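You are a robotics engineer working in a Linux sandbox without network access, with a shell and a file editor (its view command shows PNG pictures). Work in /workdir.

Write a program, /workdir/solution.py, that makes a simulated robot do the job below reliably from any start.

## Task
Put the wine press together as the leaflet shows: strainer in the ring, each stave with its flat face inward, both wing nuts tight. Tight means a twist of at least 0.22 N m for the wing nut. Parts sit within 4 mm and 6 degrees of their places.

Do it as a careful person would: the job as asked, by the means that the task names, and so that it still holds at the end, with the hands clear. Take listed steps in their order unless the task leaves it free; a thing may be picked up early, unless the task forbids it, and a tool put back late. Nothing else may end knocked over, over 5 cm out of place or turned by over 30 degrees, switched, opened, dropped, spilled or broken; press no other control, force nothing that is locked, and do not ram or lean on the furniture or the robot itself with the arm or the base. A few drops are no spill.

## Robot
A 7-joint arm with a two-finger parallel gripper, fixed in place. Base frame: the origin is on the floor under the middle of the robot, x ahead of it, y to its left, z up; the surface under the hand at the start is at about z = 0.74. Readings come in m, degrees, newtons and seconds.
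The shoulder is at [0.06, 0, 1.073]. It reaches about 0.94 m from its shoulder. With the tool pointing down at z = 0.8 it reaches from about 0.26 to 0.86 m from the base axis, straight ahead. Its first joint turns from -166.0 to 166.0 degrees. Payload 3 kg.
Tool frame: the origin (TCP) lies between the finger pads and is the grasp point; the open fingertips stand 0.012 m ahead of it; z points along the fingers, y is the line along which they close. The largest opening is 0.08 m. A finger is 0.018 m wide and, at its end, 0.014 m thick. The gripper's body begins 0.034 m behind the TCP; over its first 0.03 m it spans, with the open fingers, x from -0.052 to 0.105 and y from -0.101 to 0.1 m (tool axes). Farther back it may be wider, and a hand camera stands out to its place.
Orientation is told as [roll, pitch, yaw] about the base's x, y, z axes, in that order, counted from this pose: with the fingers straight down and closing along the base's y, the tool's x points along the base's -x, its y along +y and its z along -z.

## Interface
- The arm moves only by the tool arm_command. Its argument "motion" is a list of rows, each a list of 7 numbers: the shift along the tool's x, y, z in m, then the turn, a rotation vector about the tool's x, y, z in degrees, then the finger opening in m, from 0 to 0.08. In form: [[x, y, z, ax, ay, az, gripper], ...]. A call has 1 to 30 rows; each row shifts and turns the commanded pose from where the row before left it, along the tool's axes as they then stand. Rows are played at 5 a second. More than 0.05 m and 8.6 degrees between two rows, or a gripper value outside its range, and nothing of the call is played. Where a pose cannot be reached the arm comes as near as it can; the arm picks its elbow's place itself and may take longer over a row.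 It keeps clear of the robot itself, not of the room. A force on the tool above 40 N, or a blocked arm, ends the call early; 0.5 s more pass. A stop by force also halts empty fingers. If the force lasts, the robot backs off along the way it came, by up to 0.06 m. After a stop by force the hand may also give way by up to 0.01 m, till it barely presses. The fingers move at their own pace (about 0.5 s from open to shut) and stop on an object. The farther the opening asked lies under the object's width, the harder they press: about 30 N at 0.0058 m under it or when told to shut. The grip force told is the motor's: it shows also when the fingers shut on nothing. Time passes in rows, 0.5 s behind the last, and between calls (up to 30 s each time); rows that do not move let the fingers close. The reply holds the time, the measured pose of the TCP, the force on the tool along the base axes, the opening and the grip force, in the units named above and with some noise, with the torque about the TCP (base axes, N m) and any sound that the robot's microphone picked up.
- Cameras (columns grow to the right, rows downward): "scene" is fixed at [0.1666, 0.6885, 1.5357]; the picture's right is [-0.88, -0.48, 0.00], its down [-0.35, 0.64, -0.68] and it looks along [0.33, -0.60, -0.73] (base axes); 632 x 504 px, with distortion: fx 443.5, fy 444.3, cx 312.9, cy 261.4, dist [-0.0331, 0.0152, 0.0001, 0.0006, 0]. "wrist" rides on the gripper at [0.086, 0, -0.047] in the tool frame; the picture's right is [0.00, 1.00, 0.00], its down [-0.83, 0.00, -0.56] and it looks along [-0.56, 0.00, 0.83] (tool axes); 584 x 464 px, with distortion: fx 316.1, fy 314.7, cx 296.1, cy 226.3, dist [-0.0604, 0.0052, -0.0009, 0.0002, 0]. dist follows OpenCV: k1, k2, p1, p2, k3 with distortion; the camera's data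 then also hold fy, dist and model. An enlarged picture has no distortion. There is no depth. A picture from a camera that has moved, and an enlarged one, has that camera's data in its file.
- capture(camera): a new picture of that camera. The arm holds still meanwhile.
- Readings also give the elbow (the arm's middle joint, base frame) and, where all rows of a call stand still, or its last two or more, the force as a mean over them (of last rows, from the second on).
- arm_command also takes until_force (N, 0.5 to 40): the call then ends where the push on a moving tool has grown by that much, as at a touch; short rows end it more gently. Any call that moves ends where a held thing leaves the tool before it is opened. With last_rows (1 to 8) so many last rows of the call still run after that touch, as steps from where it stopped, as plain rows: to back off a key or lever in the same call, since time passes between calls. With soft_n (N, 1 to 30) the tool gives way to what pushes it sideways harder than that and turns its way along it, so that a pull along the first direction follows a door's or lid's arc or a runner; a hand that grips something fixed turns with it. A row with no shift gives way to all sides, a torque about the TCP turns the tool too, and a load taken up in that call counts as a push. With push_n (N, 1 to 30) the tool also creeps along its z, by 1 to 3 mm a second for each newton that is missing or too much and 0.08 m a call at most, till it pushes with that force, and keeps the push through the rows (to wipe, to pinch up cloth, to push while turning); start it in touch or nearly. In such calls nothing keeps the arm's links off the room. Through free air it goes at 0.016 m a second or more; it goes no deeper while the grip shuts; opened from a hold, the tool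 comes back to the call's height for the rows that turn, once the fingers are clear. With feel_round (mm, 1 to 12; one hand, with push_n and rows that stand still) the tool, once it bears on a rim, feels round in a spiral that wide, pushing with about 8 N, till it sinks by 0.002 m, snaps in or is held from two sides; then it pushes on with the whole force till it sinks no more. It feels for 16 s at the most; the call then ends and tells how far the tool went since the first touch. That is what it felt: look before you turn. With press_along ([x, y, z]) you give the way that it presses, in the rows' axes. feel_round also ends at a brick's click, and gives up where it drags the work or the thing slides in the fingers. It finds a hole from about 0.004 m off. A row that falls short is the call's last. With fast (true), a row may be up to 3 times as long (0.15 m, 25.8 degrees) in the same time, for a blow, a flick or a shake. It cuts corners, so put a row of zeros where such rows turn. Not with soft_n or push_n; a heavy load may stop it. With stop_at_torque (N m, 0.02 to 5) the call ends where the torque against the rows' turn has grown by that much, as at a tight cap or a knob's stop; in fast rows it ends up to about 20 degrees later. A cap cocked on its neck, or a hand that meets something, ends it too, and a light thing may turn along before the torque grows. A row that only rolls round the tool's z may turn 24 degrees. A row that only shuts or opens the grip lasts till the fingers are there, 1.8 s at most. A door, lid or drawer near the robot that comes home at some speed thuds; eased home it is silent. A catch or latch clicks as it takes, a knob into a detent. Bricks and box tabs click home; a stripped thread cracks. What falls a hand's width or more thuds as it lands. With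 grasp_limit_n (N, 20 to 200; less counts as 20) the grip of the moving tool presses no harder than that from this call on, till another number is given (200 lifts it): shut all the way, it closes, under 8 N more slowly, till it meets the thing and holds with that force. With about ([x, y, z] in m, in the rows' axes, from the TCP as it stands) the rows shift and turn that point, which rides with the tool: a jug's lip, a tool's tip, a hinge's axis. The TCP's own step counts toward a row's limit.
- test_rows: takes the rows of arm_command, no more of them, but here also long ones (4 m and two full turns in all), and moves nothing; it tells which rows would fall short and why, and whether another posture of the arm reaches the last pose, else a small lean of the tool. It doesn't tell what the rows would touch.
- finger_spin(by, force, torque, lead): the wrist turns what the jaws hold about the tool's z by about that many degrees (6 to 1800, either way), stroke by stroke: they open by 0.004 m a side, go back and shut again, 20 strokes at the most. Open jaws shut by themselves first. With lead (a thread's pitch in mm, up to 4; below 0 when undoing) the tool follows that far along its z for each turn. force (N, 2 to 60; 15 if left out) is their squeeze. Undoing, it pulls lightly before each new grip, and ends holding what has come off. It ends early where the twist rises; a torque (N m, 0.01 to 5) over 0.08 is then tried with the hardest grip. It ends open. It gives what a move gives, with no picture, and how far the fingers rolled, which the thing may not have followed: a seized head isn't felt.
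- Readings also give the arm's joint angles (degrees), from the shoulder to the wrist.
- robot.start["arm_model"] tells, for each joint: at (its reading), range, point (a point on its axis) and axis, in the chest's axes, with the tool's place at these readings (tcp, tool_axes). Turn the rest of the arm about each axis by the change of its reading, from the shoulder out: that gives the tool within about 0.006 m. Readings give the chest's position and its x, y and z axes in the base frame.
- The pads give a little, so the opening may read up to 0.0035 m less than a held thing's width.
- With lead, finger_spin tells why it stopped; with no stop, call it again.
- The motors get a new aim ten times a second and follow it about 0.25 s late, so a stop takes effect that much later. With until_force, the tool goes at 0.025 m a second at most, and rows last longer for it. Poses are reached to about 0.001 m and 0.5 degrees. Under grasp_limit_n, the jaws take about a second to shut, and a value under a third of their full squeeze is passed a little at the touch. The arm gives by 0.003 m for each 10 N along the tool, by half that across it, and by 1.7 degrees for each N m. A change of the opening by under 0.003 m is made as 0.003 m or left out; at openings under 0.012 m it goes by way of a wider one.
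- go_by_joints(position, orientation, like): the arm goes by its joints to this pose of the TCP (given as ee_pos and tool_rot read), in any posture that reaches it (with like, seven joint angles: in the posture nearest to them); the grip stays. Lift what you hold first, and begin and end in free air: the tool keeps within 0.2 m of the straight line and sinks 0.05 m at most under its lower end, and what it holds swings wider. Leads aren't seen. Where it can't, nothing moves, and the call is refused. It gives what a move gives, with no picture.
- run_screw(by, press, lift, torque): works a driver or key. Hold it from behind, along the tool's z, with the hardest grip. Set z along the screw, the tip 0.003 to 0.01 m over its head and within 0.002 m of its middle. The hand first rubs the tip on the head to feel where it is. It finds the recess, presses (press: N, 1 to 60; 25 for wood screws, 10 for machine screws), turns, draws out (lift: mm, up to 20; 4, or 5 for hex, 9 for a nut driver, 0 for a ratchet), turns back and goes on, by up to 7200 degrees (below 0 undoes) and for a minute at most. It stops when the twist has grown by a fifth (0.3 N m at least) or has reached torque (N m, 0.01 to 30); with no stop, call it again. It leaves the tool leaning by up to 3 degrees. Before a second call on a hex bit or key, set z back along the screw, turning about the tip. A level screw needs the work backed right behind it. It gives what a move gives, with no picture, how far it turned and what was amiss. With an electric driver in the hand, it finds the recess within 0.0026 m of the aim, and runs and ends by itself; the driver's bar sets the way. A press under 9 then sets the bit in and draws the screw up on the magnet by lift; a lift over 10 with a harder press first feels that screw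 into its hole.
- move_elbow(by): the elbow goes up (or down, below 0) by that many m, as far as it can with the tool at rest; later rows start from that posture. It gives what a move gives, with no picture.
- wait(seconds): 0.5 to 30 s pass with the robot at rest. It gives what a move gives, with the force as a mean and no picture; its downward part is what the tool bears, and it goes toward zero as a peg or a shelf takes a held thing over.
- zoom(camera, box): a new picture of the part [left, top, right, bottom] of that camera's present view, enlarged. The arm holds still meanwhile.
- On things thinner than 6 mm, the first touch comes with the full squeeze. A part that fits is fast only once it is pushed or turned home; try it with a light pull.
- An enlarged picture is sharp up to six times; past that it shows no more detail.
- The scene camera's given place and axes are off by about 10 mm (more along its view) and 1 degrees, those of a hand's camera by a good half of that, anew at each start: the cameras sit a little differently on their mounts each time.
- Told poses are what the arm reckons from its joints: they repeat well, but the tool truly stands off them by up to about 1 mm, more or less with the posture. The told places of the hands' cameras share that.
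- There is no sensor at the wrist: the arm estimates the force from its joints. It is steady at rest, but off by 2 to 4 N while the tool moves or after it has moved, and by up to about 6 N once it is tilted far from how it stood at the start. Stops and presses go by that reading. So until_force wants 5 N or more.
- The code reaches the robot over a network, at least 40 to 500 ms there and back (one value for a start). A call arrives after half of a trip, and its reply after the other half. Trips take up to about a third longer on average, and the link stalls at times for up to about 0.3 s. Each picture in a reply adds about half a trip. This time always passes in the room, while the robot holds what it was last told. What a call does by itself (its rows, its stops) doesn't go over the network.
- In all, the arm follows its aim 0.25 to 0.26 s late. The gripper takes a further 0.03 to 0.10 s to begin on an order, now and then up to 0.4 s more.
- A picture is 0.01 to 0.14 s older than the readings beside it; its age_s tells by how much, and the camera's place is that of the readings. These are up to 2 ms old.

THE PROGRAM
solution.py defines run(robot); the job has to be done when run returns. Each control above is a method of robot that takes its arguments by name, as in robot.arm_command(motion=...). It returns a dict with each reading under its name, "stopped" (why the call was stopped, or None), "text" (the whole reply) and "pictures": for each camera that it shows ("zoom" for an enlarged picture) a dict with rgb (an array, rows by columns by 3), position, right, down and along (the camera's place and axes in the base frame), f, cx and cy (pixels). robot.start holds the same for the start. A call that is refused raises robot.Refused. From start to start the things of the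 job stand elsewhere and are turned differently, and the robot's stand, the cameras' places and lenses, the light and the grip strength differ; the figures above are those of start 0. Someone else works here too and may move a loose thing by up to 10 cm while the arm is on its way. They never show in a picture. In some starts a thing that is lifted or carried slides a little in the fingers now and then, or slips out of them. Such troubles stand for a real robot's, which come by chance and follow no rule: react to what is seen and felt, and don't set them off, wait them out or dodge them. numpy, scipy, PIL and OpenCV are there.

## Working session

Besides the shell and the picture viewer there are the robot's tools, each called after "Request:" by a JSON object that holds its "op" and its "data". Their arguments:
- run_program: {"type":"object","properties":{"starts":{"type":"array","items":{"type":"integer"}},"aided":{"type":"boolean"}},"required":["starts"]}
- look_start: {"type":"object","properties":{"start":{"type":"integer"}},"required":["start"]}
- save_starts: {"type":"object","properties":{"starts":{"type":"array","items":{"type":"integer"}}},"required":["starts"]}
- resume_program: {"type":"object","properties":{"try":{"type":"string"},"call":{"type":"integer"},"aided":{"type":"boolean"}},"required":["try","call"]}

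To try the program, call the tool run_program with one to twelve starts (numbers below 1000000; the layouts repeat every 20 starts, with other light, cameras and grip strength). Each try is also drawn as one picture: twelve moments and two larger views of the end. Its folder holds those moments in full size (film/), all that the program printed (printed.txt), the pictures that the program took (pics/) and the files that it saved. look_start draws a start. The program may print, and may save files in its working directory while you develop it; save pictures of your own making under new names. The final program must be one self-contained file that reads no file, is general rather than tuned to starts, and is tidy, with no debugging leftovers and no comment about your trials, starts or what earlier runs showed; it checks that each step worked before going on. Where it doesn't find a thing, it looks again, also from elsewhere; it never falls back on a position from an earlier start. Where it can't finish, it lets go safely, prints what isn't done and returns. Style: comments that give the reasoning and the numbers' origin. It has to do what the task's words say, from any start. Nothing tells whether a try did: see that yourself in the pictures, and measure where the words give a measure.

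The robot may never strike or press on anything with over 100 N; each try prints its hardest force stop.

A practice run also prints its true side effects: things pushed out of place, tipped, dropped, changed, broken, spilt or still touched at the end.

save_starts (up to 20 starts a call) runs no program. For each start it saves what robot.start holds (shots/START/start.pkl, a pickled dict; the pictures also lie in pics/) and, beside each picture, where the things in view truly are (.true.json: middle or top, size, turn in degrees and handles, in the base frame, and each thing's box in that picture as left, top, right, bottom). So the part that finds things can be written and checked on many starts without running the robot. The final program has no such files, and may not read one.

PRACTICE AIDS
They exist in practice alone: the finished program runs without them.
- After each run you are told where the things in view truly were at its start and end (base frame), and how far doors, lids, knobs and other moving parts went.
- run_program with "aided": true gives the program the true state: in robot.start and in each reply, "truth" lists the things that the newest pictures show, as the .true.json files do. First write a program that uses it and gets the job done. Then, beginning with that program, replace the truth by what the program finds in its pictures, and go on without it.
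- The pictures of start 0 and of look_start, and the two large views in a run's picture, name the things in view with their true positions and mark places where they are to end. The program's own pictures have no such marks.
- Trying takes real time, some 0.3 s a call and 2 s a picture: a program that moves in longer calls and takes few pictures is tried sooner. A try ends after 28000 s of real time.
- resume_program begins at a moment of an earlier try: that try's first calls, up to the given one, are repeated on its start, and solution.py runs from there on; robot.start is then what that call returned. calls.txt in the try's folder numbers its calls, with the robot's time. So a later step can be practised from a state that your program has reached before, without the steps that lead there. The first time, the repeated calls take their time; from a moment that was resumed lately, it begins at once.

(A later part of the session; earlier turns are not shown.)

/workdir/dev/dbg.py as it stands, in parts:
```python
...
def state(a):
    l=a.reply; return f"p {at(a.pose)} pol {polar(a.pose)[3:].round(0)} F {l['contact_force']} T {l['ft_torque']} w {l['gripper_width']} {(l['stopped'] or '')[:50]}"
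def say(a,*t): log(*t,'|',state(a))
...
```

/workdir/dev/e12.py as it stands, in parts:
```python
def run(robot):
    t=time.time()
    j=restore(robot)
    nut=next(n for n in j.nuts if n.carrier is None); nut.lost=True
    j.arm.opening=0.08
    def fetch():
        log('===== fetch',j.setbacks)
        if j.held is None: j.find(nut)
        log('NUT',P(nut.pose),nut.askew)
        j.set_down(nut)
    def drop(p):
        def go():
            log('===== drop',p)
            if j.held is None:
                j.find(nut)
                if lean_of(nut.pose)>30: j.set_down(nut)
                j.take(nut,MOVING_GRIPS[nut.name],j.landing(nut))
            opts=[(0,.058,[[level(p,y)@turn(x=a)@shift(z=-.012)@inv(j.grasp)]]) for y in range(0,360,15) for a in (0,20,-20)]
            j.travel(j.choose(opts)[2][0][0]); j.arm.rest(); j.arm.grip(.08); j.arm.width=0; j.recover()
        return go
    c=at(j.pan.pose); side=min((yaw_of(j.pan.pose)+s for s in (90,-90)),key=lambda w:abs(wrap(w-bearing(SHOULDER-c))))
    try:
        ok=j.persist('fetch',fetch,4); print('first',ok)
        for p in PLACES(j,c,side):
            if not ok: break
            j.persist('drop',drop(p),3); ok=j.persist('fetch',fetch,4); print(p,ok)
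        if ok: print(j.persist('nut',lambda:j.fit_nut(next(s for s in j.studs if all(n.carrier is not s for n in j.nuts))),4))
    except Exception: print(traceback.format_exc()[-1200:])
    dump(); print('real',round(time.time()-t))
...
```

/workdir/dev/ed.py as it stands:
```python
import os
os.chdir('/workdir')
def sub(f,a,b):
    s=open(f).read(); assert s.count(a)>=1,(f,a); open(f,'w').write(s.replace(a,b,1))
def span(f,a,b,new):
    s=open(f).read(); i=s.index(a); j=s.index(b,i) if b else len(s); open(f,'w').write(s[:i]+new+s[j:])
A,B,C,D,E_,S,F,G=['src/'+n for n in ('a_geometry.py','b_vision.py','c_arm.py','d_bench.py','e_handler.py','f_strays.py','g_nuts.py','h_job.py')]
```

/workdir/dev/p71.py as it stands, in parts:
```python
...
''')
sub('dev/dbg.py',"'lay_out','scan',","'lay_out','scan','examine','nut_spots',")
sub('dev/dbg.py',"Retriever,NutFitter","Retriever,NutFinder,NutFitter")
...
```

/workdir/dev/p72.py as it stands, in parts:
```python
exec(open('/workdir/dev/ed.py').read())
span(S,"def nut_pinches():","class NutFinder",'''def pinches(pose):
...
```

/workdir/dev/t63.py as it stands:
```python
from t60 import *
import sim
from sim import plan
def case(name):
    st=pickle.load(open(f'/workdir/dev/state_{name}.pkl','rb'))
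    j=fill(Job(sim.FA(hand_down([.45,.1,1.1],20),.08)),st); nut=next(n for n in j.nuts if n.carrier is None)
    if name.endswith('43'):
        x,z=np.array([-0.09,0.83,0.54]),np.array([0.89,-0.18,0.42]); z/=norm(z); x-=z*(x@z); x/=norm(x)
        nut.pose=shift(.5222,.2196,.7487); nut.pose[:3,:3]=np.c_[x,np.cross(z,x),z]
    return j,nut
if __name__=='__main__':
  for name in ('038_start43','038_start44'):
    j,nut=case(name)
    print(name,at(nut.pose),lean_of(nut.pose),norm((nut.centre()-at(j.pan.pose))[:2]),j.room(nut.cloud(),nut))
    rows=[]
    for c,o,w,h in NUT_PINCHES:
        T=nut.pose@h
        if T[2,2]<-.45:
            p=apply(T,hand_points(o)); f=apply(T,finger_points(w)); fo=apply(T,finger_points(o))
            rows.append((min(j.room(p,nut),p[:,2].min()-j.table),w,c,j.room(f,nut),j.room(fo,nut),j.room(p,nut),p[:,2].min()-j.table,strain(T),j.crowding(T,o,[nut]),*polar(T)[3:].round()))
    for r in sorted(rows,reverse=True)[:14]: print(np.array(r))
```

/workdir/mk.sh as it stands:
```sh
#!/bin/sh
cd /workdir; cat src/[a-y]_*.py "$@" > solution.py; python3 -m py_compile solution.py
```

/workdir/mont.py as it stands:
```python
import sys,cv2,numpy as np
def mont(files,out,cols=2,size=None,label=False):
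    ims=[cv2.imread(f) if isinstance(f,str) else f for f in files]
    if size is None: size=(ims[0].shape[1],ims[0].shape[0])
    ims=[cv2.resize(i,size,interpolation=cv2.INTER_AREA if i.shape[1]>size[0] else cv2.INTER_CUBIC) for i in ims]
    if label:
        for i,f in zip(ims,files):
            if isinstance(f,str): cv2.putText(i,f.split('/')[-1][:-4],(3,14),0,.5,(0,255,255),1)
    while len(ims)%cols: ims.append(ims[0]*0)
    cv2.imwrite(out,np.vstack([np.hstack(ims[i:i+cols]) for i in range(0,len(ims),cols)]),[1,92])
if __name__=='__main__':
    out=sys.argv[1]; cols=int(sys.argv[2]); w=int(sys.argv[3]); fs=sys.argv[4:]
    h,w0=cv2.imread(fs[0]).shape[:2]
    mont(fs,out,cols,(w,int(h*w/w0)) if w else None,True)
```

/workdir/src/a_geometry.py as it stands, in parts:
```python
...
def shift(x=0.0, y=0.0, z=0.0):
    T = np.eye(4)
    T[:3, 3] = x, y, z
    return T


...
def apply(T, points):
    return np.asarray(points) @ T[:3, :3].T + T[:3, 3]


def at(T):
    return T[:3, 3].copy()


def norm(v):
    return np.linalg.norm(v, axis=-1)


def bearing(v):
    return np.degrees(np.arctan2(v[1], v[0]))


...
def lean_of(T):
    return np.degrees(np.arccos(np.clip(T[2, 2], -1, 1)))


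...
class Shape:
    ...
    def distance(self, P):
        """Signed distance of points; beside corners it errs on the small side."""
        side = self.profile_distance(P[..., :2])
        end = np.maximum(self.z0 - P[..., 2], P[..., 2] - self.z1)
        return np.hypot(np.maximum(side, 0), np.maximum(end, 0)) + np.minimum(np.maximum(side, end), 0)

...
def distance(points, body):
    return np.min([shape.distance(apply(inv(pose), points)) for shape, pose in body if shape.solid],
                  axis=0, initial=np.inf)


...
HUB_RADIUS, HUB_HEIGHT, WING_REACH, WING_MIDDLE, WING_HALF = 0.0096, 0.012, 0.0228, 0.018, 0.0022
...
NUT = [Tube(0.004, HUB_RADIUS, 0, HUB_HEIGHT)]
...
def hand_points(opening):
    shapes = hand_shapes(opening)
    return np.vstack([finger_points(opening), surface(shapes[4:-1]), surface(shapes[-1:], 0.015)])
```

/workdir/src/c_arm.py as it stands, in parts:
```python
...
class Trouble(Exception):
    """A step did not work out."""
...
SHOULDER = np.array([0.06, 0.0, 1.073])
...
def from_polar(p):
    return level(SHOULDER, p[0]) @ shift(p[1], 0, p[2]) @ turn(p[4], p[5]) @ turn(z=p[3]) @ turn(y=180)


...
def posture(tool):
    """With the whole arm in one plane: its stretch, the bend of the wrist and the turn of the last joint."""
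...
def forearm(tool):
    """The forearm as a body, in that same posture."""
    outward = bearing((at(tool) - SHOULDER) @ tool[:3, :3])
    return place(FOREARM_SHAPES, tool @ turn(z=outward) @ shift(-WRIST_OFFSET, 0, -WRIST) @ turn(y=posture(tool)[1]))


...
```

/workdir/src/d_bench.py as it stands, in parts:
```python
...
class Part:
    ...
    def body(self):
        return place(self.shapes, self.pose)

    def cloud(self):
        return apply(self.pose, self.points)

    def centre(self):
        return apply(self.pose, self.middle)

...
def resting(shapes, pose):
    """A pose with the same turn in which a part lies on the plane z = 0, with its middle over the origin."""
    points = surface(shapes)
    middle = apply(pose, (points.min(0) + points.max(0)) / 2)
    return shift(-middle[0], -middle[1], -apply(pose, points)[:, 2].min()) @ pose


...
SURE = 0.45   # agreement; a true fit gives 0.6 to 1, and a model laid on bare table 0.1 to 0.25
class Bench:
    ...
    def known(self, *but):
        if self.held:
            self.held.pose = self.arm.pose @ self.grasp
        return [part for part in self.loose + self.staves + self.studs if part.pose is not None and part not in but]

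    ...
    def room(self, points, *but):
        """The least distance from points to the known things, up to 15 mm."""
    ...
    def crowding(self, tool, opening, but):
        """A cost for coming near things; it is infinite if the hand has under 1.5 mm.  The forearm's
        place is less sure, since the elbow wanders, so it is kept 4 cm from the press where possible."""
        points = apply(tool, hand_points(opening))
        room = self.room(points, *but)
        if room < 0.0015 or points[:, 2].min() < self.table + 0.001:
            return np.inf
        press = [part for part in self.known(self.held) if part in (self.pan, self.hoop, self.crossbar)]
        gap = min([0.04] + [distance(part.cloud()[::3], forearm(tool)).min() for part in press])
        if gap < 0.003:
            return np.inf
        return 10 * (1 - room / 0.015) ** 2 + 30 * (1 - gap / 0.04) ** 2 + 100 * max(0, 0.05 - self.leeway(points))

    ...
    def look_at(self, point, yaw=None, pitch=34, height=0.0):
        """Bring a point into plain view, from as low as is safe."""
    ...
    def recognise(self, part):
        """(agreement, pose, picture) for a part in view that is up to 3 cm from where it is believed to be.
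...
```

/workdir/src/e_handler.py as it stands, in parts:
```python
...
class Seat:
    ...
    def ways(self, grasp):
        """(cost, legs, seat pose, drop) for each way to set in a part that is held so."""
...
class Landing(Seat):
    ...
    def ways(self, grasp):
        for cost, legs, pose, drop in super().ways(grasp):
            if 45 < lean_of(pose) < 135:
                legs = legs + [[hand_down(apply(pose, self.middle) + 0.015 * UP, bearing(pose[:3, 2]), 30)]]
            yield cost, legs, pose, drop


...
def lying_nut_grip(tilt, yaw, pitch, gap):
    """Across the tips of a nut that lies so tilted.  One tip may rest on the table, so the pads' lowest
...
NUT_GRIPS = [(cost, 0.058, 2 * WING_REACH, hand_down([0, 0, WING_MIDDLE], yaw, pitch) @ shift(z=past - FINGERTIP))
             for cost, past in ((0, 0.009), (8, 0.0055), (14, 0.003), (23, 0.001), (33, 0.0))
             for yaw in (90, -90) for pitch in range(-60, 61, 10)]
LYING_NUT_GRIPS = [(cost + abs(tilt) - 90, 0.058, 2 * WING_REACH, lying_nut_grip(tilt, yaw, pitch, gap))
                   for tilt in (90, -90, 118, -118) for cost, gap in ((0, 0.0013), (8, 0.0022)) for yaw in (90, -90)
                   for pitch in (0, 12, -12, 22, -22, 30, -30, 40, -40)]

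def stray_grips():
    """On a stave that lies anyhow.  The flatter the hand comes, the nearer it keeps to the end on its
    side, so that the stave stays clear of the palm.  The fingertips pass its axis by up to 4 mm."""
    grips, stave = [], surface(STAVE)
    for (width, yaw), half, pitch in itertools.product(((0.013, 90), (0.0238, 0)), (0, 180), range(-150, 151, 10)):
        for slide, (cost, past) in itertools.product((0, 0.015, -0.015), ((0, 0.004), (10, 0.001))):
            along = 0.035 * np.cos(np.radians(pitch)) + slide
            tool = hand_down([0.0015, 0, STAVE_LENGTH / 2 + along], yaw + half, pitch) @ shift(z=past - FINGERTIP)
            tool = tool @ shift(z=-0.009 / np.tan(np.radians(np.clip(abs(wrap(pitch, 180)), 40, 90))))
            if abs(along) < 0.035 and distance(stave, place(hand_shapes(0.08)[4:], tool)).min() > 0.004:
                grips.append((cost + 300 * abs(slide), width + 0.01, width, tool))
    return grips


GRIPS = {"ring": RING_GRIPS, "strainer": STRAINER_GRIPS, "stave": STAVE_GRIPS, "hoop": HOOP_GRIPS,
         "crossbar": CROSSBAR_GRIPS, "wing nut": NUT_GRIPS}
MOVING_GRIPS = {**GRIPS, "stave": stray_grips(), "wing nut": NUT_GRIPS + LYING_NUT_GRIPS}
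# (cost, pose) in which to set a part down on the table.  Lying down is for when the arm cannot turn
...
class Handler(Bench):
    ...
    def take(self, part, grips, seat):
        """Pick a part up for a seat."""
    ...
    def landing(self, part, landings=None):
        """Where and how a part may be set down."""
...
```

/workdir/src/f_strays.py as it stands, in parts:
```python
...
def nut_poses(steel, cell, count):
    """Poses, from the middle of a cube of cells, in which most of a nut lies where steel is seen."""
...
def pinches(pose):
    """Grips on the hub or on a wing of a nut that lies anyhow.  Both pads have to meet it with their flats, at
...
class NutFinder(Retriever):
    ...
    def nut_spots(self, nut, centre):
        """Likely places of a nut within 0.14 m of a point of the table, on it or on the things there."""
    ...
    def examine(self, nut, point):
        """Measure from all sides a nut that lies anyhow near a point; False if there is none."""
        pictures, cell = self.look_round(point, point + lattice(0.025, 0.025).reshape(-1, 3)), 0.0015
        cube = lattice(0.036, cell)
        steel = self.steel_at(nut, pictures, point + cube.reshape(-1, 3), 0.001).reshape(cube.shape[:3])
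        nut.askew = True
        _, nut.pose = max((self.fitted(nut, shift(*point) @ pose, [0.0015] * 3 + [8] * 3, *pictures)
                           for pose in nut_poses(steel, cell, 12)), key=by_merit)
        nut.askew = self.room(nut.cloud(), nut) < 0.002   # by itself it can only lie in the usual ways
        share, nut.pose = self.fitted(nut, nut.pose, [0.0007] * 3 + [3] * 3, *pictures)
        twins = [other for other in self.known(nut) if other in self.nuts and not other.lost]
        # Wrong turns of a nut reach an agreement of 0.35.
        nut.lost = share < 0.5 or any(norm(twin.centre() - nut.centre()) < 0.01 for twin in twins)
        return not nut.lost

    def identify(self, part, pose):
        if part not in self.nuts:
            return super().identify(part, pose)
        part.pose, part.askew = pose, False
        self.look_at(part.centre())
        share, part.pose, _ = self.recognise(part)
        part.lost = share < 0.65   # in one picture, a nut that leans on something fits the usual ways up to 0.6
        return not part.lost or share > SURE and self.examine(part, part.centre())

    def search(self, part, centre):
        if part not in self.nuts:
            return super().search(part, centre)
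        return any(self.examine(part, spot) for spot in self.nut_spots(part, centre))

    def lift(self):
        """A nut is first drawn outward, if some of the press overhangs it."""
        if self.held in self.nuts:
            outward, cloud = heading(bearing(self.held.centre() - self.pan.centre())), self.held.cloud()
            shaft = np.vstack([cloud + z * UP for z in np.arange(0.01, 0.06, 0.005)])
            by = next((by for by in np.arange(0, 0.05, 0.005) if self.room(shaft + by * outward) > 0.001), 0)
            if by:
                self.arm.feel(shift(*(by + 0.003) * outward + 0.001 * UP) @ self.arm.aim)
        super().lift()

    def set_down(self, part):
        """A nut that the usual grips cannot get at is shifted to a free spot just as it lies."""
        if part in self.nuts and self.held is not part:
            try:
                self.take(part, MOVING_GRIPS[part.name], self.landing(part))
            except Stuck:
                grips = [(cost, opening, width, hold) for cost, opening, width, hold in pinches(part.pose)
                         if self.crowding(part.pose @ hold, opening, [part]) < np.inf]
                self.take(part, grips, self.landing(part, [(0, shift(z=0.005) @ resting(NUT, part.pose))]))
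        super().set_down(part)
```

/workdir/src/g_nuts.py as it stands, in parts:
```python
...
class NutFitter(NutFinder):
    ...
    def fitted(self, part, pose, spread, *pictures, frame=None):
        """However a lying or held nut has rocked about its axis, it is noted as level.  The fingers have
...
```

```bash
cd /workdir; grep -v "  fit " runs/040*/log.txt | cut -c1-220 | head -90; ls runs/040*/
```

```text
1770.5 bias [-0.0009  0.0004  0.0007]
1770.5 ===== fetch 0
1770.5   choose 1.0s cost 0 open 0.080 [[0.56, 27.77, -15.84, 30.08]]
1775.8   choose 1.3s cost 0 open 0.080 [[0.57, -0.05, 0.03, 34.0]]
1781.9   choose 0.5s cost 0 open 0.080 [[0.51, -86.99, 4.99, 0.26]]
1789.8   choose 0.5s cost 0 open 0.080 [[0.44, 58.08, 0.0, -0.0]]
1798.3   choose 0.5s cost 0 open 0.080 [[0.63, 167.61, -1.07, -4.88]]
1805.9 examine wing nut 29s True
1805.9 identify wing nut 34s True
1805.9 find wing nut 34s 
1805.9 find wing nut 34s 
1805.9 NUT [[0.5222 0.2193 0.7485] yaw 96.5 lean 64.0] True
1805.9 !! choose no pose of the hand is both in reach and clear
1805.9 !! take no pose of the hand is both in reach and clear
1805.9   choose 18.3s cost -3 open 0.051 [[0.51, 26.09, 6.6, -13.47], [0.48, 79.14, 14.73, -2.83], [0.48, 16.32, -8.43, 28.79]]
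1844.8 review  1s True
1864.6   feel True left [ -8.2   3.3 -17.3] | p [0.5378 0.2049 0.7729] pol [ 26.   7. -15.] F [0.9, 0.0, 0.0] T [-0.18, 0.29, -0.11] w 0.051 stopped in row 5: the arm was blocked (forearm on 
1864.6 !! take the hand met something on its way to the wing nut
1864.6 !! set_down the hand met something on its way to the wing nut
1867.8 recover  7s 
1867.8 ===== fetch 1
1867.8   choose 0.4s cost 0 open 0.051 [[0.52, 85.3, -33.89, 2.78]]
1875.6 identify wing nut 7s True
1875.6 find wing nut 7s 
1875.6 find wing nut 7s 
1875.6 NUT [[0.5228 0.2194 0.7487] yaw 79.5 lean 65.2] False
1875.6 !! choose no pose of the hand is both in reach and clear
1875.6 !! take no pose of the hand is both in reach and clear
1875.6   choose 14.9s cost 2 open 0.035 [[0.51, 57.62, 12.67, -8.03], [0.48, 80.79, 14.81, -2.4], [0.48, -12.5, 6.5, 29.29]]
1904.0 review  1s True
1921.3   feel False left [ 0.4 -0.6 -0.3] | p [0.5304 0.1951 0.7597] pol [58. 12. -8.] F [0.5, -0.9, -0.5] T [-0.16, 0.24, 0.05] w 0.035 
1924.0   grip 0.0 30.2 | p [0.5303 0.1951 0.7596] pol [58. 12. -8.] F [0.1, 0.3, 0.7] T [-0.25, 0.29, -0.04] w 0.0 
1926.7   grip 0.035 0.1 | p [0.5303 0.1951 0.7596] pol [58. 12. -8.] F [0.7, 0.2, 0.8] T [-0.27, 0.31, -0.03] w 0.035 
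1926.7 !! take the fingers did not close on the wing nut
1926.7 !! set_down the fingers did not close on the wing nut
1930.0 recover  3s 
1930.0 ===== fetch 2
1930.0   choose 0.3s cost 0 open 0.035 [[0.56, 27.76, -15.84, 30.09]]
1937.1 identify wing nut 7s False
1937.1   choose 1.2s cost 0 open 0.035 [[0.55, -0.06, 0.03, 34.0]]
1942.9   choose 0.4s cost 0 open 0.035 [[0.5, -88.29, 5.0, 0.15]]
1948.9   choose 0.4s cost 0 open 0.035 [[0.42, 59.74, 0.0, -0.0]]
1959.9   UNTWIST [0.3 0.1 0.1][-0.1  0.1 -0.1] [16.8, -23.6, -5.6, 138.8, -2.5, 64.9, -57.8] | p [0.4714 0.0777 1.0996] pol [60. -0.  0.] F [0.8, 0.5, 0.7] T [-0.08, 0.31, 0.06] w 0.035 
1962.4   choose 0.5s cost 0 open 0.035 [[0.63, 167.84, -1.05, -4.89]]
1969.5 nut_spots wing nut 24s [array([0.5102, 0.2318, 0.7596]), array([0.4582, 0.2918, 0.9356])]
1969.5   choose 2.1s cost 0 open 0.035 [[0.55, -0.05, 0.03, 34.0]]
1982.2   choose 0.5s cost 0 open 0.035 [[0.49, -86.76, 4.99, 0.28]]
1990.1   choose 0.5s cost 0 open 0.035 [[0.42, 57.84, 0.0, -0.0]]
1997.2   choose 0.5s cost 0 open 0.035 [[0.61, 167.57, -1.08, -4.88]]
2008.7   UNTWIST [ 0.3  0.1 -0.4][ 0.1  0.1 -0.3] [76.5, -0.1, -51.9, 116.7, 0.0, 63.2, -168.0] | p [0.5601 0.2296 1.0844] pol [168.   0.  -0.] F [0.4, 1.4, -0.2] T [-0.16, 0.29, 0.07] w 0.035 
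2011.6 examine wing nut 35s True
2011.6 find wing nut 65s 
2011.6 find wing nut 65s 
2011.6 NUT [[0.5018 0.2331 0.7494] yaw 62.7 lean 71.0] True
2011.6 !! choose no pose of the hand is both in reach and clear
2011.6 !! take no pose of the hand is both in reach and clear
2011.6   choose 15.2s cost 8 open 0.027 [[0.52, 172.87, 1.86, 14.88], [0.47, -73.07, -14.35, -4.37], [0.48, 49.46, -22.8, 19.5]]
2048.4   UNTWIST [-0.2  0.   0.2][0.1 0.1 0.2] [29.3, -2.4, -2.5, 119.3, -0.1, 62.9, -172.9] | p [0.5387 0.2425 1.0854] pol [173.   0.  -0.] F [-1.1, 0.5, 1.1] T [-0.41, -0.12, 0.03] w 0.027 
2051.3 review  1s True
2067.9   feel False left [0.3 0.3 0.2] | p [0.5192 0.2351 0.7782] pol [173.   2.  15.] F [0.7, 0.4, 1.4] T [0.05, 0.19, 0.1] w 0.027 
2071.0   grip 0.0 30.2 | p [0.5193 0.2351 0.7783] pol [173.   2.  15.] F [0.6, -0.4, 0.8] T [0.09, 0.22, 0.07] w 0.0 
2073.8   grip 0.027 0.0 | p [0.5193 0.2351 0.7783] pol [173.   2.  15.] F [0.5, -0.3, 0.9] T [0.09, 0.22, 0.06] w 0.027 
2073.8 !! take the fingers did not close on the wing nut
2073.8 !! set_down the fingers did not close on the wing nut
2076.8 recover  1s 
2076.8 ===== fetch 3
2076.8   choose 0.2s cost 0 open 0.027 [[0.46, 180.06, 0.04, -34.0]]
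2082.6 identify wing nut 5s True
2082.6 find wing nut 5s 
2082.6 find wing nut 5s 
2082.6 NUT [[0.4854 0.2168 0.7491] yaw 84.8 lean 89.4] False
2082.6   choose 3.3s cost 136 open 0.058 [[0.49, 148.56, 0.71, 1.16], [0.48, 87.93, 2.0, -0.07], [0.48, -92.0, 29.98, -1.05]]
2092.6 review  1s True
2110.0   feel False left [-0.1  0.1  0.6] | p [0.4963 0.2156 0.7579] pol [150.   1.   2.] F [-0.8, 0.6, 1.2] T [-0.03, 0.01, 0.15] w 0.058 
2113.1   grip 0.0 39.0 | p [0.4955 0.216  0.7586] pol [150.   1.   2.] F [-1.0, -0.2, 2.3] T [0.06, -0.04, -0.06] w 0.0177 
2116.0   grip 0.058 0.0 | p [0.4961 0.2157 0.7585] pol [150.   1.   2.] F [-0.6, 0.7, 0.7] T [-0.12, -0.02, -0.01] w 0.0576 
2116.0 !! take the fingers did not close on the wing nut
2116.0 !! set_down the fingers did not close on the wing nut
000_wingnut.jpg
001_wingnut.jpg
002_wingnut.jpg
003_wingnut.jpg
004_wingnut.jpg
005_wingnut.jpg
006_wingnut.jpg
007_wingnut.jpg
008_wingnut.jpg
009_wingnut.jpg
010_wingnut.jpg
011_wingnut.jpg
012_wingnut.jpg
013_wingnut.jpg
014_wingnut.jpg
015_wingnut.jpg
016_wingnut.jpg
017_wingnut.jpg
018_wingnut.jpg
019_wingnut.jpg
020_wingnut.jpg
021_wingnut.jpg
022_wingnut.jpg
023_rack.jpg
024_wingnut.jpg
025_wingnut.jpg
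026_wingnut.jpg
027_wingnut.jpg
028_wingnut.jpg
029_wingnut.jpg
030_wingnut.jpg
031_wingnut.jpg
032_wingnut.jpg
033_wingnut.jpg
034_wingnut.jpg
035_wingnut.jpg
036_wingnut.jpg
037_wingnut.jpg
038_wingnut.jpg
039_wingnut.jpg
040_wingnut.jpg
041_wingnut.jpg
042_wingnut.jpg
043_pan.jpg
044_rack.jpg
045_wingnut.jpg
046_wingnut.jpg
047_wingnut.jpg
048_wingnut.jpg
049_wingnut.jpg
050_wingnut.jpg
051_wingnut.jpg
052_wingnut.jpg
053_wingnut.jpg
054_wingnut.jpg
055_wingnut.jpg
056_wingnut.jpg
057_wingnut.jpg
058_wingnut.jpg
059_wingnut.jpg
060_wingnut.jpg
061_wingnut.jpg
062_wingnut.jpg
063_wingnut.jpg
064_wingnut.jpg
065_wingnut.jpg
066_wingnut.jpg
067_wingnut.jpg
068_wingnut.jpg
069_pan.jpg
070_wingnut.jpg
071_wingnut.jpg
072_wingnut.jpg
073_wingnut.jpg
074_wingnut.jpg
075_wingnut.jpg
076_wingnut.jpg
077_wingnut.jpg
078_wingnut.jpg
079_wingnut.jpg
080_wingnut.jpg
081_wingnut.jpg
082_wingnut.jpg
083_wingnut.jpg
084_wingnut.jpg
085_wingnut.jpg
086_wingnut.jpg
087_wingnut.jpg
088_pan.jpg
089_wingnut.jpg
090_wingnut.jpg
091_wingnut.jpg
092_wingnut.jpg
093_wingnut.jpg
094_wingnut.jpg
calls.txt
film
film.png
fits.pkl
log.txt
pics
printed.txt
solution.py
```

View /workdir/runs/040_start43/film.png

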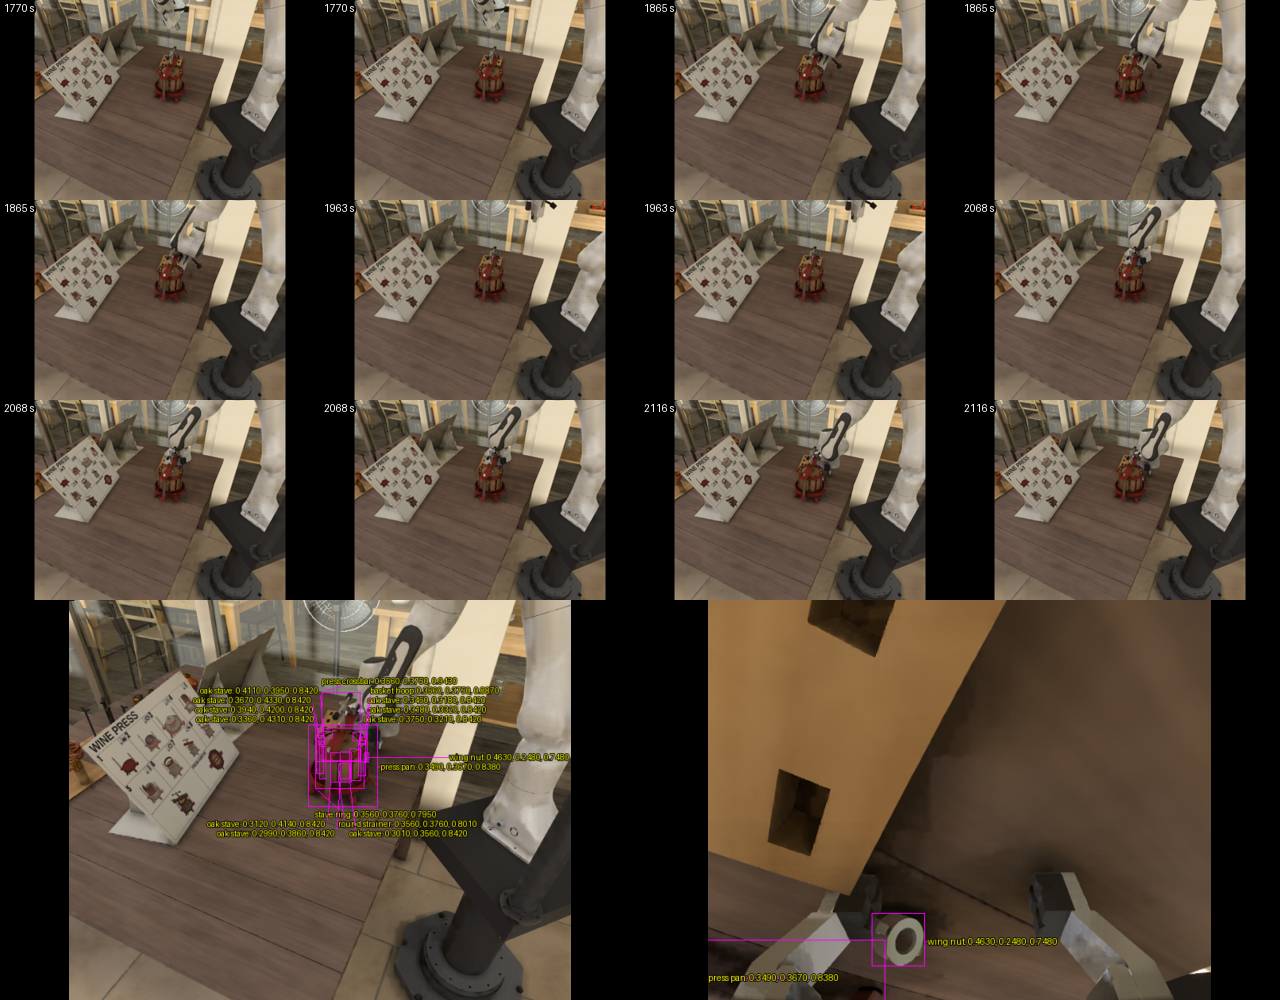

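```bash
cd /workdir; grep -n "blocked" runs/040*/calls.txt | head; awk '$1>1840' runs/040*/log.txt | grep "  fit " | cut -c1-170 | awk '$1<1930 || $1>2040'; grep -h -o "the arm was blocked[^\"]*" -r runs/040*/ 2>/dev/null | head
```

```text
1844.8   fit 023_rack pic 6  0.71 [0.3 1.7 0.3][0.  0.  0.4] [[0.6418 0.2449 0.7407] yaw 56.9 lean 0.0]
1844.8   fit 024_wingnut pic 7  0.93 [0.2 0.6 0.2][ 0.5 -0.4 -0.4] [[0.5224 0.2199 0.7487] yaw 95.9 lean 64.6]
1856.8   fit 025_wingnut pic 8  0.81 [-0.4  0.1  0.2][ 0.9 -0.4 -0.7] [[0.5219 0.2195 0.7487] yaw 95.7 lean 64.9]
1875.6   fit 026_wingnut pic 9  0.89 [0.6 0.1 0.2][ 1.6  0.1 -0.1] [[0.5228 0.2194 0.7487] yaw 96.6 lean 65.2]
1875.6   fit 027_wingnut pic 9  0.87 [0.6 0.2 0.1][  0.2  -0.2 -16.6] [[0.5228 0.2195 0.7486] yaw 97.3 lean 64.2]
1875.6   fit 028_wingnut pic 9  0.85 [0.6 0.1 0.2][ 1.7  0.4 17.8] [[0.5228 0.2194 0.7488] yaw 96.5 lean 65.3]
1875.6   fit 029_wingnut pic 9  0.3 [ 0.7  1.  -0.3][-1.6  2.4 -5.3] [[0.5229 0.2182 0.7534] yaw 94.1 lean 116.5]
1875.6   fit 030_wingnut pic 9  0.3 [ 3.2 -2.4  0.2][ 0.8 10.3 -1.8] [[0.5261 0.2079 0.7494] yaw 117.8 lean 90.9]
1875.6   fit 031_wingnut pic 9  0.31 [-3.   2.3  0. ][-1.2 -3.6  4.6] [[0.5198 0.2126 0.7492] yaw 103.6 lean 90.1]
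1875.6   fit 032_wingnut pic 9  0.29 [ 2.7 -0.1 -0. ][-0.8  2.6  2. ] [[0.5255 0.2102 0.7492] yaw 110.1 lean 89.9]
1875.6   fit 033_wingnut pic 9  0.22 [-2.4 -4.7 -0. ][ 0.   0.  -1.9] [[0.5279 0.2181 0.7396] yaw -138.0 lean 0.0]
1875.6   fit 034_wingnut pic 9  0.2 [-5.9  0.9 -0. ][-0.3 -9.4  0.5] [[0.5084 0.2164 0.7491] yaw 160.7 lean 89.7]
1875.6   fit 035_wingnut pic 9  0.34 [13.3 -1.7  0.2][2.3 4.6 0.7] [[0.5275 0.2138 0.7494] yaw 175.0 lean 90.8]
1875.6   fit 036_wingnut pic 9  0.16 [-5.1 -0.  -0.1][ 2.5 -9.4 -0.2] [[0.5091 0.2155 0.7491] yaw 160.2 lean 89.5]
1875.6   fit 037_wingnut pic 9  0.16 [ 1.1  3.6 -0. ][ 0.   0.  -7.3] [[0.5343 0.2048 0.7396] yaw -62.9 lean 0.0]
1875.6   fit 038_wingnut pic 9  0.25 [5.9 5.7 0.2][ 0.7  3.5 -3.5] [[0.5539 0.24   0.7711] yaw -105.8 lean 90.8]
1875.6   fit 039_wingnut pic 9  0.24 [ 0.4 -5.   0.3][-0.  -4.6 -5.8] [[0.5484 0.2294 0.7712] yaw -114.0 lean 91.2]
1875.6   fit 040_wingnut pic 9  0.19 [-2.  -8.9  0.1][ 2.3 -7.   7.1] [[0.546  0.2255 0.771 ] yaw -116.6 lean 90.5]
1875.6   fit 041_wingnut pic 9  0.21 [1.3 0.1 0.1][0.6 5.5 1.8] [[0.5438 0.2381 0.7755] yaw -96.4 lean 118.4]
1875.6   fit 042_wingnut pic 9  0.14 [-1.7  7.7 -0.4][-2.3  0.2  0.4] [[0.5328 0.2127 0.7532] yaw 8.9 lean 115.7]
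1904.0   fit 043_pan pic 10  0.89 [ 0.2  0.  -0.1][-0.  -0.  -0.2] [[0.3558 0.3768 0.7395] yaw -40.9 lean 0.0]
1904.0   fit 044_rack pic 10  0.72 [1.  1.6 0.3][0.  0.  0.3] [[0.6425 0.2448 0.7406] yaw 56.8 lean 0.0]
1904.0   fit 045_wingnut pic 11  0.45 [-0.3  0.6 -0.3][-1.5  4.1  2.4] [[0.5225 0.22   0.7484] yaw 84.2 lean 63.6]
1904.0   fit 046_wingnut pic 11  0.65 [-0.2  0.4  0. ][ 0.3  0.4 -0.3] [[0.5226 0.2199 0.7488] yaw 87.6 lean 65.3]
1904.0   fit 047_wingnut pic 11  0.49 [-0.2  0.5  0. ][ 0.   0.5 -7.6] [[0.5226 0.2199 0.7488] yaw 68.6 lean 65.4]
1915.8   fit 048_wingnut pic 12  0.54 [-0.4 -0.2 -0. ][ 0.5 -1.6 16.3] [[0.5222 0.2197 0.7487] yaw 85.5 lean 66.0]
1915.8   fit 049_wingnut pic 12  0.93 [-0.4 -0.1 -0.3][-0.6 -0.1 17.6] [[0.5222 0.2198 0.7485] yaw 96.8 lean 64.8]
1915.8   fit 050_wingnut pic 12  0.38 [-0.2 -0.1 -0. ][ 0.2 -1.8  4.3] [[0.5224 0.2197 0.7488] yaw 72.6 lean 65.0]
2051.3   fit 069_pan pic 22  0.86 [-0.3 -0.  -0.2][-0.  -0.  -0.2] [[0.3553 0.3767 0.7393] yaw -40.9 lean 0.0]
2051.3   fit 070_wingnut pic 23  0.77 [ 0.3 -0.1 -0.4][-0.2 -0.1 -0. ] [[0.5021 0.2331 0.7491] yaw 62.6 lean 70.8]
2062.5   fit 071_wingnut pic 24  0.79 [-1.  -0.2 -1.1][-1.1  0.1 -0.8] [[0.5008 0.2329 0.7483] yaw 62.5 lean 69.9]
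2082.6   fit 072_wingnut pic 25  0.21 [-1.3 -1.1  0.2][ 1.7  0.6 -0.5] [[0.5005 0.232  0.7497] yaw 63.1 lean 72.1]
2082.6   fit 073_wingnut pic 25  0.18 [-5.4 -2.7  0.3][-2.8 -4.  -1. ] [[0.4964 0.2305 0.7497] yaw 66.4 lean 72.2]
2082.6   fit 074_wingnut pic 25  0.18 [-1.2 -1.1 -0. ][ 0.5  1.7 11.3] [[0.5005 0.232  0.7494] yaw 61.6 lean 70.9]
2082.6   fit 075_wingnut pic 25  0.44 [-1.2 -0.4 -0.4][-2.1  4.  -0.1] [[0.4867 0.2165 0.7533] yaw 84.1 lean 115.8]
2082.6   fit 076_wingnut pic 25  0.7 [-1.   0.2 -0.1][-0.8 -4.1  3.5] [[0.4853 0.2155 0.7491] yaw 85.5 lean 89.3]
2082.6   fit 077_wingnut pic 25  0.85 [-0.9  1.6 -0.1][-2.  -4.3 -2.1] [[0.4854 0.2168 0.7491] yaw 85.0 lean 89.4]
2082.6   fit 078_wingnut pic 25  0.7 [-0.9  0.4 -0.2][-0.  -2.8  0.7] [[0.4854 0.2156 0.749 ] yaw 86.5 lean 89.1]
2082.6   fit 079_wingnut pic 25  0.28 [-8.7 -1.  -0. ][ 0.   0.  -8.8] [[0.4879 0.2219 0.7396] yaw -136.0 lean 0.0]
2082.6   fit 080_wingnut pic 25  0.18 [-0.6 -4.2  0. ][ 0.   0.  -4.1] [[0.4975 0.1971 0.7396] yaw 130.2 lean 0.0]
2082.6   fit 081_wingnut pic 25  0.2 [-0.9 -8.2 -0.2][-0.8  4.2  3.3] [[0.5072 0.2278 0.7535] yaw -98.2 lean 117.0]
2082.6   fit 082_wingnut pic 25  0.15 [ 2.1  0.5 -0.1][-0.6 -3.7  0.7] [[0.5118 0.2398 0.7491] yaw -95.1 lean 89.4]
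2082.6   fit 083_wingnut pic 25  0.14 [ 0.4  1.3 -0. ][0.6 2.2 0.4] [[0.5101 0.2406 0.7492] yaw -89.1 lean 89.9]
2082.6   fit 084_wingnut pic 25  0.19 [ 0.1 -7.9 -0.2][ 0.7 -5.   0.9] [[0.5098 0.2313 0.749 ] yaw -96.7 lean 89.2]
2082.6   fit 085_wingnut pic 25  0.29 [3.4 3.6 0.2][ 0.8  1.7 -0.6] [[0.5229 0.2447 0.7494] yaw -9.1 lean 90.9]
2082.6   fit 086_wingnut pic 25  0.24 [3.  3.6 0.2][ 1.5  1.4 -8.2] [[0.5225 0.2447 0.7494] yaw -9.4 lean 91.1]
2082.6   fit 087_wingnut pic 25  0.22 [0.6 3.3 0. ][-1.6  6.   3.2] [[0.5201 0.2444 0.7492] yaw -4.6 lean 90.2]
2092.6   fit 088_pan pic 26  0.84 [ 0.   0.2 -0.1][-0.  -0.  -0.3] [[0.3556 0.3769 0.7395] yaw -41.0 lean 0.0]
2092.6   fit 089_wingnut pic 27  0.85 [-0.2 -0.1  0.1][ 0.8  0.2 16.1] [[0.4851 0.2166 0.7492] yaw 85.1 lean 90.1]
2092.6   fit 090_wingnut pic 27  0.86 [-0.2 -0.1  0.1][ 0.8  0.  -1.8] [[0.4851 0.2166 0.7492] yaw 85.1 lean 90.1]
2092.6   fit 091_wingnut pic 27  0.52 [-0.1 -1.4  0.2][-0.5  6.4  5.9] [[0.4852 0.2153 0.7493] yaw 91.3 lean 90.5]
2104.4   fit 092_wingnut pic 28  0.78 [-0.9 -0.2 -0.3][ 0.3  1.3 15.3] [[0.4842 0.2165 0.7488] yaw 86.3 lean 90.2]
2104.4   fit 093_wingnut pic 28  0.78 [-0.9 -0.2 -0.3][ 0.5  1.1 -2.6] [[0.4842 0.2165 0.7489] yaw 86.2 lean 90.2]
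2104.4   fit 094_wingnut pic 28  0.38 [-0.9 -0.4 -0.2][ 0.   2.4 10.7] [[0.4842 0.2163 0.7489] yaw 87.4 lean 90.6]
the arm was blocked (forearm on 
```

```bash
cd /workdir; python3 mont.py v/a.jpg 3 440 runs/040*/025_w*.jpg runs/040*/049_w*.jpg runs/040*/071_w*.jpg runs/040*/077_w*.jpg runs/040*/089_w*.jpg runs/040*/092_w*.jpg; ls runs/040*/film; tail -12 runs/040*/calls.txt
```

```text
00_1770s.png
01_1770s.png
02_1865s.png
03_1865s.png
04_1865s.png
05_1963s.png
06_1963s.png
07_2068s.png
08_2068s.png
09_2068s.png
10_2116s.png
11_2116s.png
1117 2093.1 s capture
1118 2093.8 s zoom
1119 2100.6 s arm_command
1120 2103.0 s arm_command
1121 2104.4 s arm_command
1122 2104.9 s zoom
1123 2107.0 s arm_command
1124 2110.0 s arm_command
1125 2111.7 s arm_command
1126 2113.1 s arm_command
1127 2114.4 s arm_command
1128 2116.0 s arm_command
```

View /workdir/v/a.jpg

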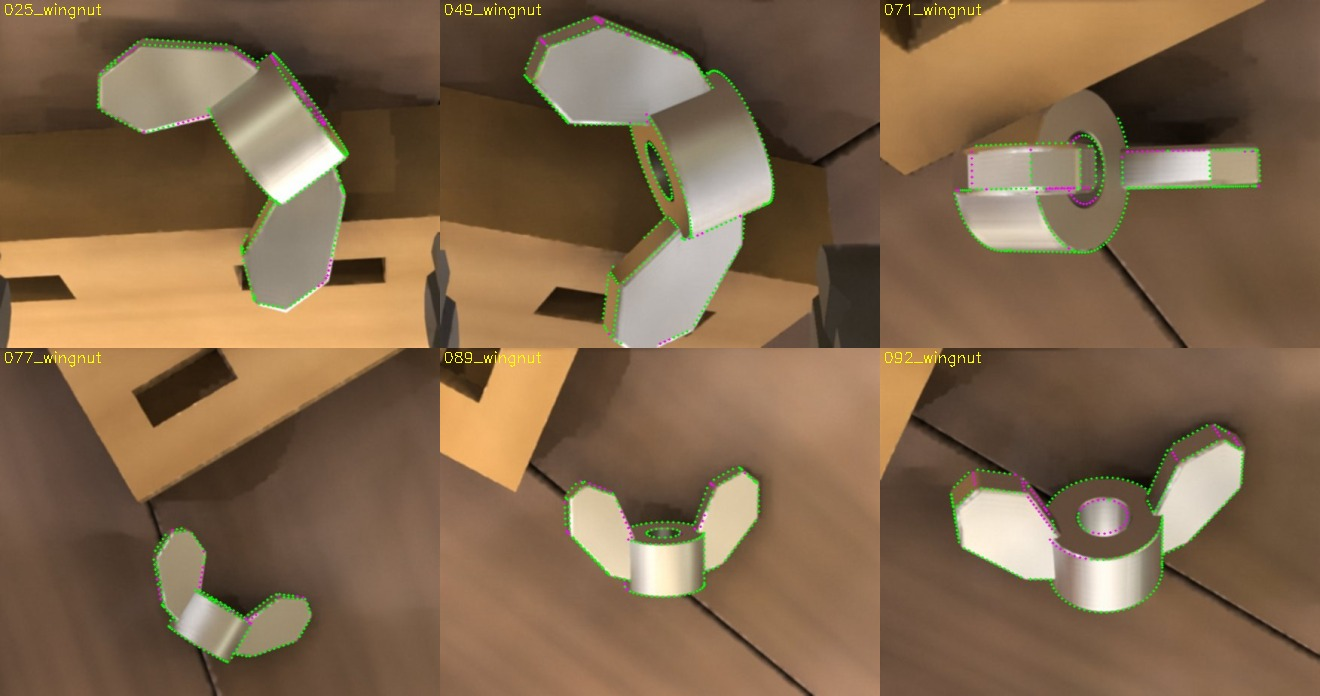

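```bash
cd /workdir/dev; grep -h "blocked" ../runs/0[2-4]*/log.txt | cut -c1-200 | tail; grep -c "did not close on the wing" ../runs/03[5-8]*/printed.txt | grep -v ":0"; cat > t65.py <<'EOF'
from t63 import *
j,nut=case('038_start43')
p=np.array([0.5378,0.2049,0.7729]); d=p-SHOULDER
T=from_polar([bearing(d),norm(d[:2]),d[2],26,7,-15])
for o in j.known():
    if o.name!='stave': print(o.name,distance(o.cloud(),forearm(T)).min().round(4),distance(apply(T,hand_points(.051)),o.body()).min().round(4))
print(posture(T))
EOF
python3 t65.py; grep UNTW ../runs/040*/log.txt | head -3; sed -n 1,3p ../runs/040*/printed.txt
```

```text
1101.7   STOP 4 {} | p [0.5184 0.5564 0.8252] pol [163.  -0.   0.] F [1.9, 0.6, -1.1] T [-0.1, 0.28, 0.12] w 0.0576 stopped in row 2: the arm was blocked; the command
1101.7 !! take the arm did not get to its aim (stopped in row 2: the arm was blocked; the commanded pose is now the measured one)
1101.7 !! set_down the arm did not get to its aim (stopped in row 2: the arm was blocked; the commanded pose is now the measured one)
1161.2   feel True left [-4.3 -2.9 -8.1] | p [0.4901 0.5988 0.7612] pol [-19.  -1.  -1.] F [1.6, 1.9, 0.3] T [-0.16, 0.23, 0.12] w 0.0576 stopped in row 3: the arm was blocked (forearm on 
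1200.1   feel True left [-2.5 -4.5 -8.3] | p [0.488  0.6002 0.7617] pol [-19.  -0.  -2.] F [0.9, 0.4, -2.3] T [-0.13, 0.15, 0.11] w 0.0576 stopped in row 4: the arm was blocked (forearm on 
1864.6   feel True left [ -8.2   3.3 -17.3] | p [0.5378 0.2049 0.7729] pol [ 26.   7. -15.] F [0.9, 0.0, 0.0] T [-0.18, 0.29, -0.11] w 0.051 stopped in row 5: the arm was blocked (forearm on 
../runs/035_start5/printed.txt:1
../runs/037_start24/printed.txt:1
../runs/037_start27/printed.txt:1
pan 0.0325 0.0342
rack 0.1784 0.0017
crossbar 0.024 0.0434
hoop 0.0467 0.0809
ring 0.1196 0.0815
strainer 0.1433 0.1047
wing nut 0.1789 0.0011
wing nut 0.0182 0.0524
stud 0.032 0.0624
stud 0.1755 0.2532
(np.float64(0.40138989307927797), np.float64(-3.017551221078163), np.float64(-31.969809092892064))
1959.9   UNTWIST [0.3 0.1 0.1][-0.1  0.1 -0.1] [16.8, -23.6, -5.6, 138.8, -2.5, 64.9, -57.8] | p [0.4714 0.0777 1.0996] pol [60. -0.  0.] F [0.8, 0.5, 0.7] T [-0.08, 0.31, 0.06] w 0.035 
2008.7   UNTWIST [ 0.3  0.1 -0.4][ 0.1  0.1 -0.3] [76.5, -0.1, -51.9, 116.7, 0.0, 63.2, -168.0] | p [0.5601 0.2296 1.0844] pol [168.   0.  -0.] F [0.4, 1.4, -0.2] T [-0.16, 0.29, 0.07] w 0.035 
2048.4   UNTWIST [-0.2  0.   0.2][0.1 0.1 0.2] [29.3, -2.4, -2.5, 119.3, -0.1, 62.9, -172.9] | p [0.5387 0.2425 1.0854] pol [173.   0.  -0.] F [-1.1, 0.5, 1.1] T [-0.41, -0.12, 0.03] w 0.027 
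fetch: the hand met something on its way to the wing nut
fetch: the fingers did not close on the wing nut
fetch: the fingers did not close on the wing nut
```

```bash
cd /workdir; cat > dev/p73.py <<'EOF'
exec(open('/workdir/dev/ed.py').read())
span(E_,"LYING_NUT_GRIPS = [","\n\ndef stray_grips",'''LYING_NUT_GRIPS = {tilt: [(cost, 0.058, 2 * WING_REACH, lying_nut_grip(side * tilt, yaw, pitch, gap))
                          for side in (1, -1) for cost, gap in ((0, 0.0013), (8, 0.0022)) for yaw in (90, -90)
                          for pitch in (0, 12, -12, 22, -22, 30, -30, 40, -40)] for tilt in (90, 118)}
''')
sub(E_,'''MOVING_GRIPS = {**GRIPS, "stave": stray_grips(), "wing nut": NUT_GRIPS + LYING_NUT_GRIPS}''','''MOVING_GRIPS = {**GRIPS, "stave": stray_grips()}''')
span(S,"        nut.askew = True\n","    def lift(self):",'''        nut.askew = True
        _, pose = max((self.fitted(nut, shift(*point) @ pose, [0.0015] * 3 + [8] * 3, *pictures)
                       for pose in nut_poses(steel, cell, 12)), key=by_merit)
        share, nut.pose = self.fitted(nut, pose, [0.0007] * 3 + [3] * 3, *pictures)
        twins = [other for other in self.known(nut) if other in self.nuts and not other.lost]
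        # Wrong turns of a nut reach an agreement of 0.35.
        nut.lost = share < 0.5 or any(norm(twin.centre() - nut.centre()) < 0.01 for twin in twins)
        return not nut.lost

    def is_alone(self, nut):
        """A nut that touches nothing but the table can only lie in one of the usual ways."""
        return self.room(nut.cloud(), nut) > 0.002

    def identify(self, part, pose):
        if part not in self.nuts:
            return super().identify(part, pose)
        part.pose, part.askew = pose, False
        self.look_at(part.centre())
        share, part.pose, _ = self.recognise(part)
        # In one picture a nut can be mistaken for one that lies otherwise, with an agreement of up to 0.6.
        part.lost = share < 0.65 or not self.is_alone(part)
        return not part.lost or share > SURE and self.examine(part, part.centre())

    def search(self, part, centre):
        if part not in self.nuts:
            return super().search(part, centre)
        found = any(self.examine(part, spot) for spot in self.nut_spots(part, centre))
        return self.identify(part, part.pose) if found and self.is_alone(part) else found

''')
span(S,"    def set_down(self, part):",None,'''    def take_anyhow(self, nut):
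        """Pinch a nut that the usual grips cannot get at, so as to shift it to a free spot just as it lies."""
        if not (nut.askew or self.examine(nut, nut.centre())):
            raise Trouble("the wing nut is no longer where it was")
        grips = [(cost, opening, width, hold) for cost, opening, width, hold in pinches(nut.pose)
                 if self.crowding(nut.pose @ hold, opening, [nut]) < np.inf]
        self.take(nut, grips, self.landing(nut, [(0, shift(z=0.005) @ resting(NUT, nut.pose))]))

    def set_down(self, part):
        if part in self.nuts and self.held is not part:
            lean = lean_of(part.pose)
            grips = NUT_GRIPS if lean < 30 else [] if part.askew else LYING_NUT_GRIPS[90 if lean < 105 else 118]
            try:
                self.take(part, grips, self.landing(part))
            except Stuck:
                self.take_anyhow(part)
        super().set_down(part)
''')
sub(D,'''        press = [part for part in self.known(self.held) if part in (self.pan, self.hoop, self.crossbar)]
''','''        press = [part for part in self.known(self.held)
                 if part in (self.pan, self.hoop, self.crossbar) or part.carrier in self.studs]
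''')
sub('dev/e12.py',"j.take(nut,MOVING_GRIPS[nut.name],j.landing(nut))","j.take(nut,NUT_GRIPS,j.landing(nut))")
sub('dev/e12.py',"fetch,4); print('first'","fetch,7); print('first'")
sub('dev/e12.py',"fetch,4); print(p,ok)","fetch,6); print(p,ok)")
sub('dev/dbg.py','''    return f"p {at(a.pose)}''' if 0 else "[:50]","[:70]")
EOF
python3 dev/p73.py; ./mk.sh dev/dbg.py dev/state.py dev/restore.py dev/e12.py
```

```text
(no output)
```

Request:
{"op": "resume_program", "data": {"try": "038_start43", "call": 978}}

```text
start 43: the program ran to its end; ended at 2485 s after 315 calls; force stops 1, the hardest at 48 N; side effects: none; picture: runs/041_start43/film.png
truly, at the start (base frame, m): press pan middle [0.348, 0.367, 0.838], turned -41.0 degrees; stave ring middle [0.142, 0.472, 0.75], turned 125.0 degrees; round strainer middle [0.503, 0.492, 0.756], turned -24.0 degrees; oak stave middle [0.542, 0.245, 0.798], turned -124.0 degrees; oak stave middle [0.589, 0.214, 0.798], turned -124.0 degrees; oak stave middle [0.636, 0.183, 0.798], turned -124.0 degrees; oak stave middle [0.682, 0.152, 0.798], turned -124.0 degrees; oak stave middle [0.571, 0.288, 0.798], turned -124.0 degrees; oak stave middle [0.618, 0.257, 0.798], turned -124.0 degrees; oak stave middle [0.664, 0.226, 0.798], turned -124.0 degrees; oak stave middle [0.711, 0.195, 0.798], turned -124.0 degrees; oak stave middle [0.6, 0.331, 0.798], turned -124.0 degrees; oak stave middle [0.646, 0.301, 0.798], turned -124.0 degrees; oak stave middle [0.693, 0.27, 0.798], turned -124.0 degrees; oak stave middle [0.74, 0.239, 0.798], turned -124.0 degrees; basket hoop middle [-0.017, 0.652, 0.749], turned 17.0 degrees
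truly, at the end (base frame, m): press pan middle [0.35, 0.363, 0.838], turned -38.0 degrees; stave ring middle [0.357, 0.372, 0.795], turned 112.0 degrees; round strainer middle [0.357, 0.372, 0.801], turned -32.0 degrees; oak stave middle [0.379, 0.318, 0.842], turned -68.0 degrees; oak stave middle [0.322, 0.326, 0.842], turned -128.0 degrees; oak stave middle [0.311, 0.408, 0.842], turned 142.0 degrees; oak stave middle [0.349, 0.314, 0.842], turned -97.0 degrees; oak stave middle [0.303, 0.35, 0.842], turned -158.0 degrees; oak stave middle [0.335, 0.426, 0.842], turned 112.0 degrees; oak stave middle [0.393, 0.418, 0.842], turned 52.0 degrees; oak stave middle [0.299, 0.38, 0.842], turned 172.0 degrees; oak stave middle [0.365, 0.43, 0.842], turned 82.0 degrees; oak stave middle [0.411, 0.394, 0.842], turned 22.0 degrees; oak stave middle [0.415, 0.364, 0.842], turned -7.0 degrees; basket hoop middle [0.357, 0.372, 0.888], turned -46.0 degrees; press crossbar middle [0.357, 0.373, 0.943], turned -37.0 degrees
fetch: the hand met something on its way to the wing nut
fetch: the hand met something on its way to the wing nut
fetch: the hand met something on its way to the wing nut
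fetch: the hand met something on its way to the wing nut
fetch: the hand met something on its way to the wing nut
fetch: the fingers did not close on the wing nut
fetch: the arm did not get to its aim (stopped in row 19: the held thing left the tool; the commanded pose is now the measured one)
first False
real 658
```

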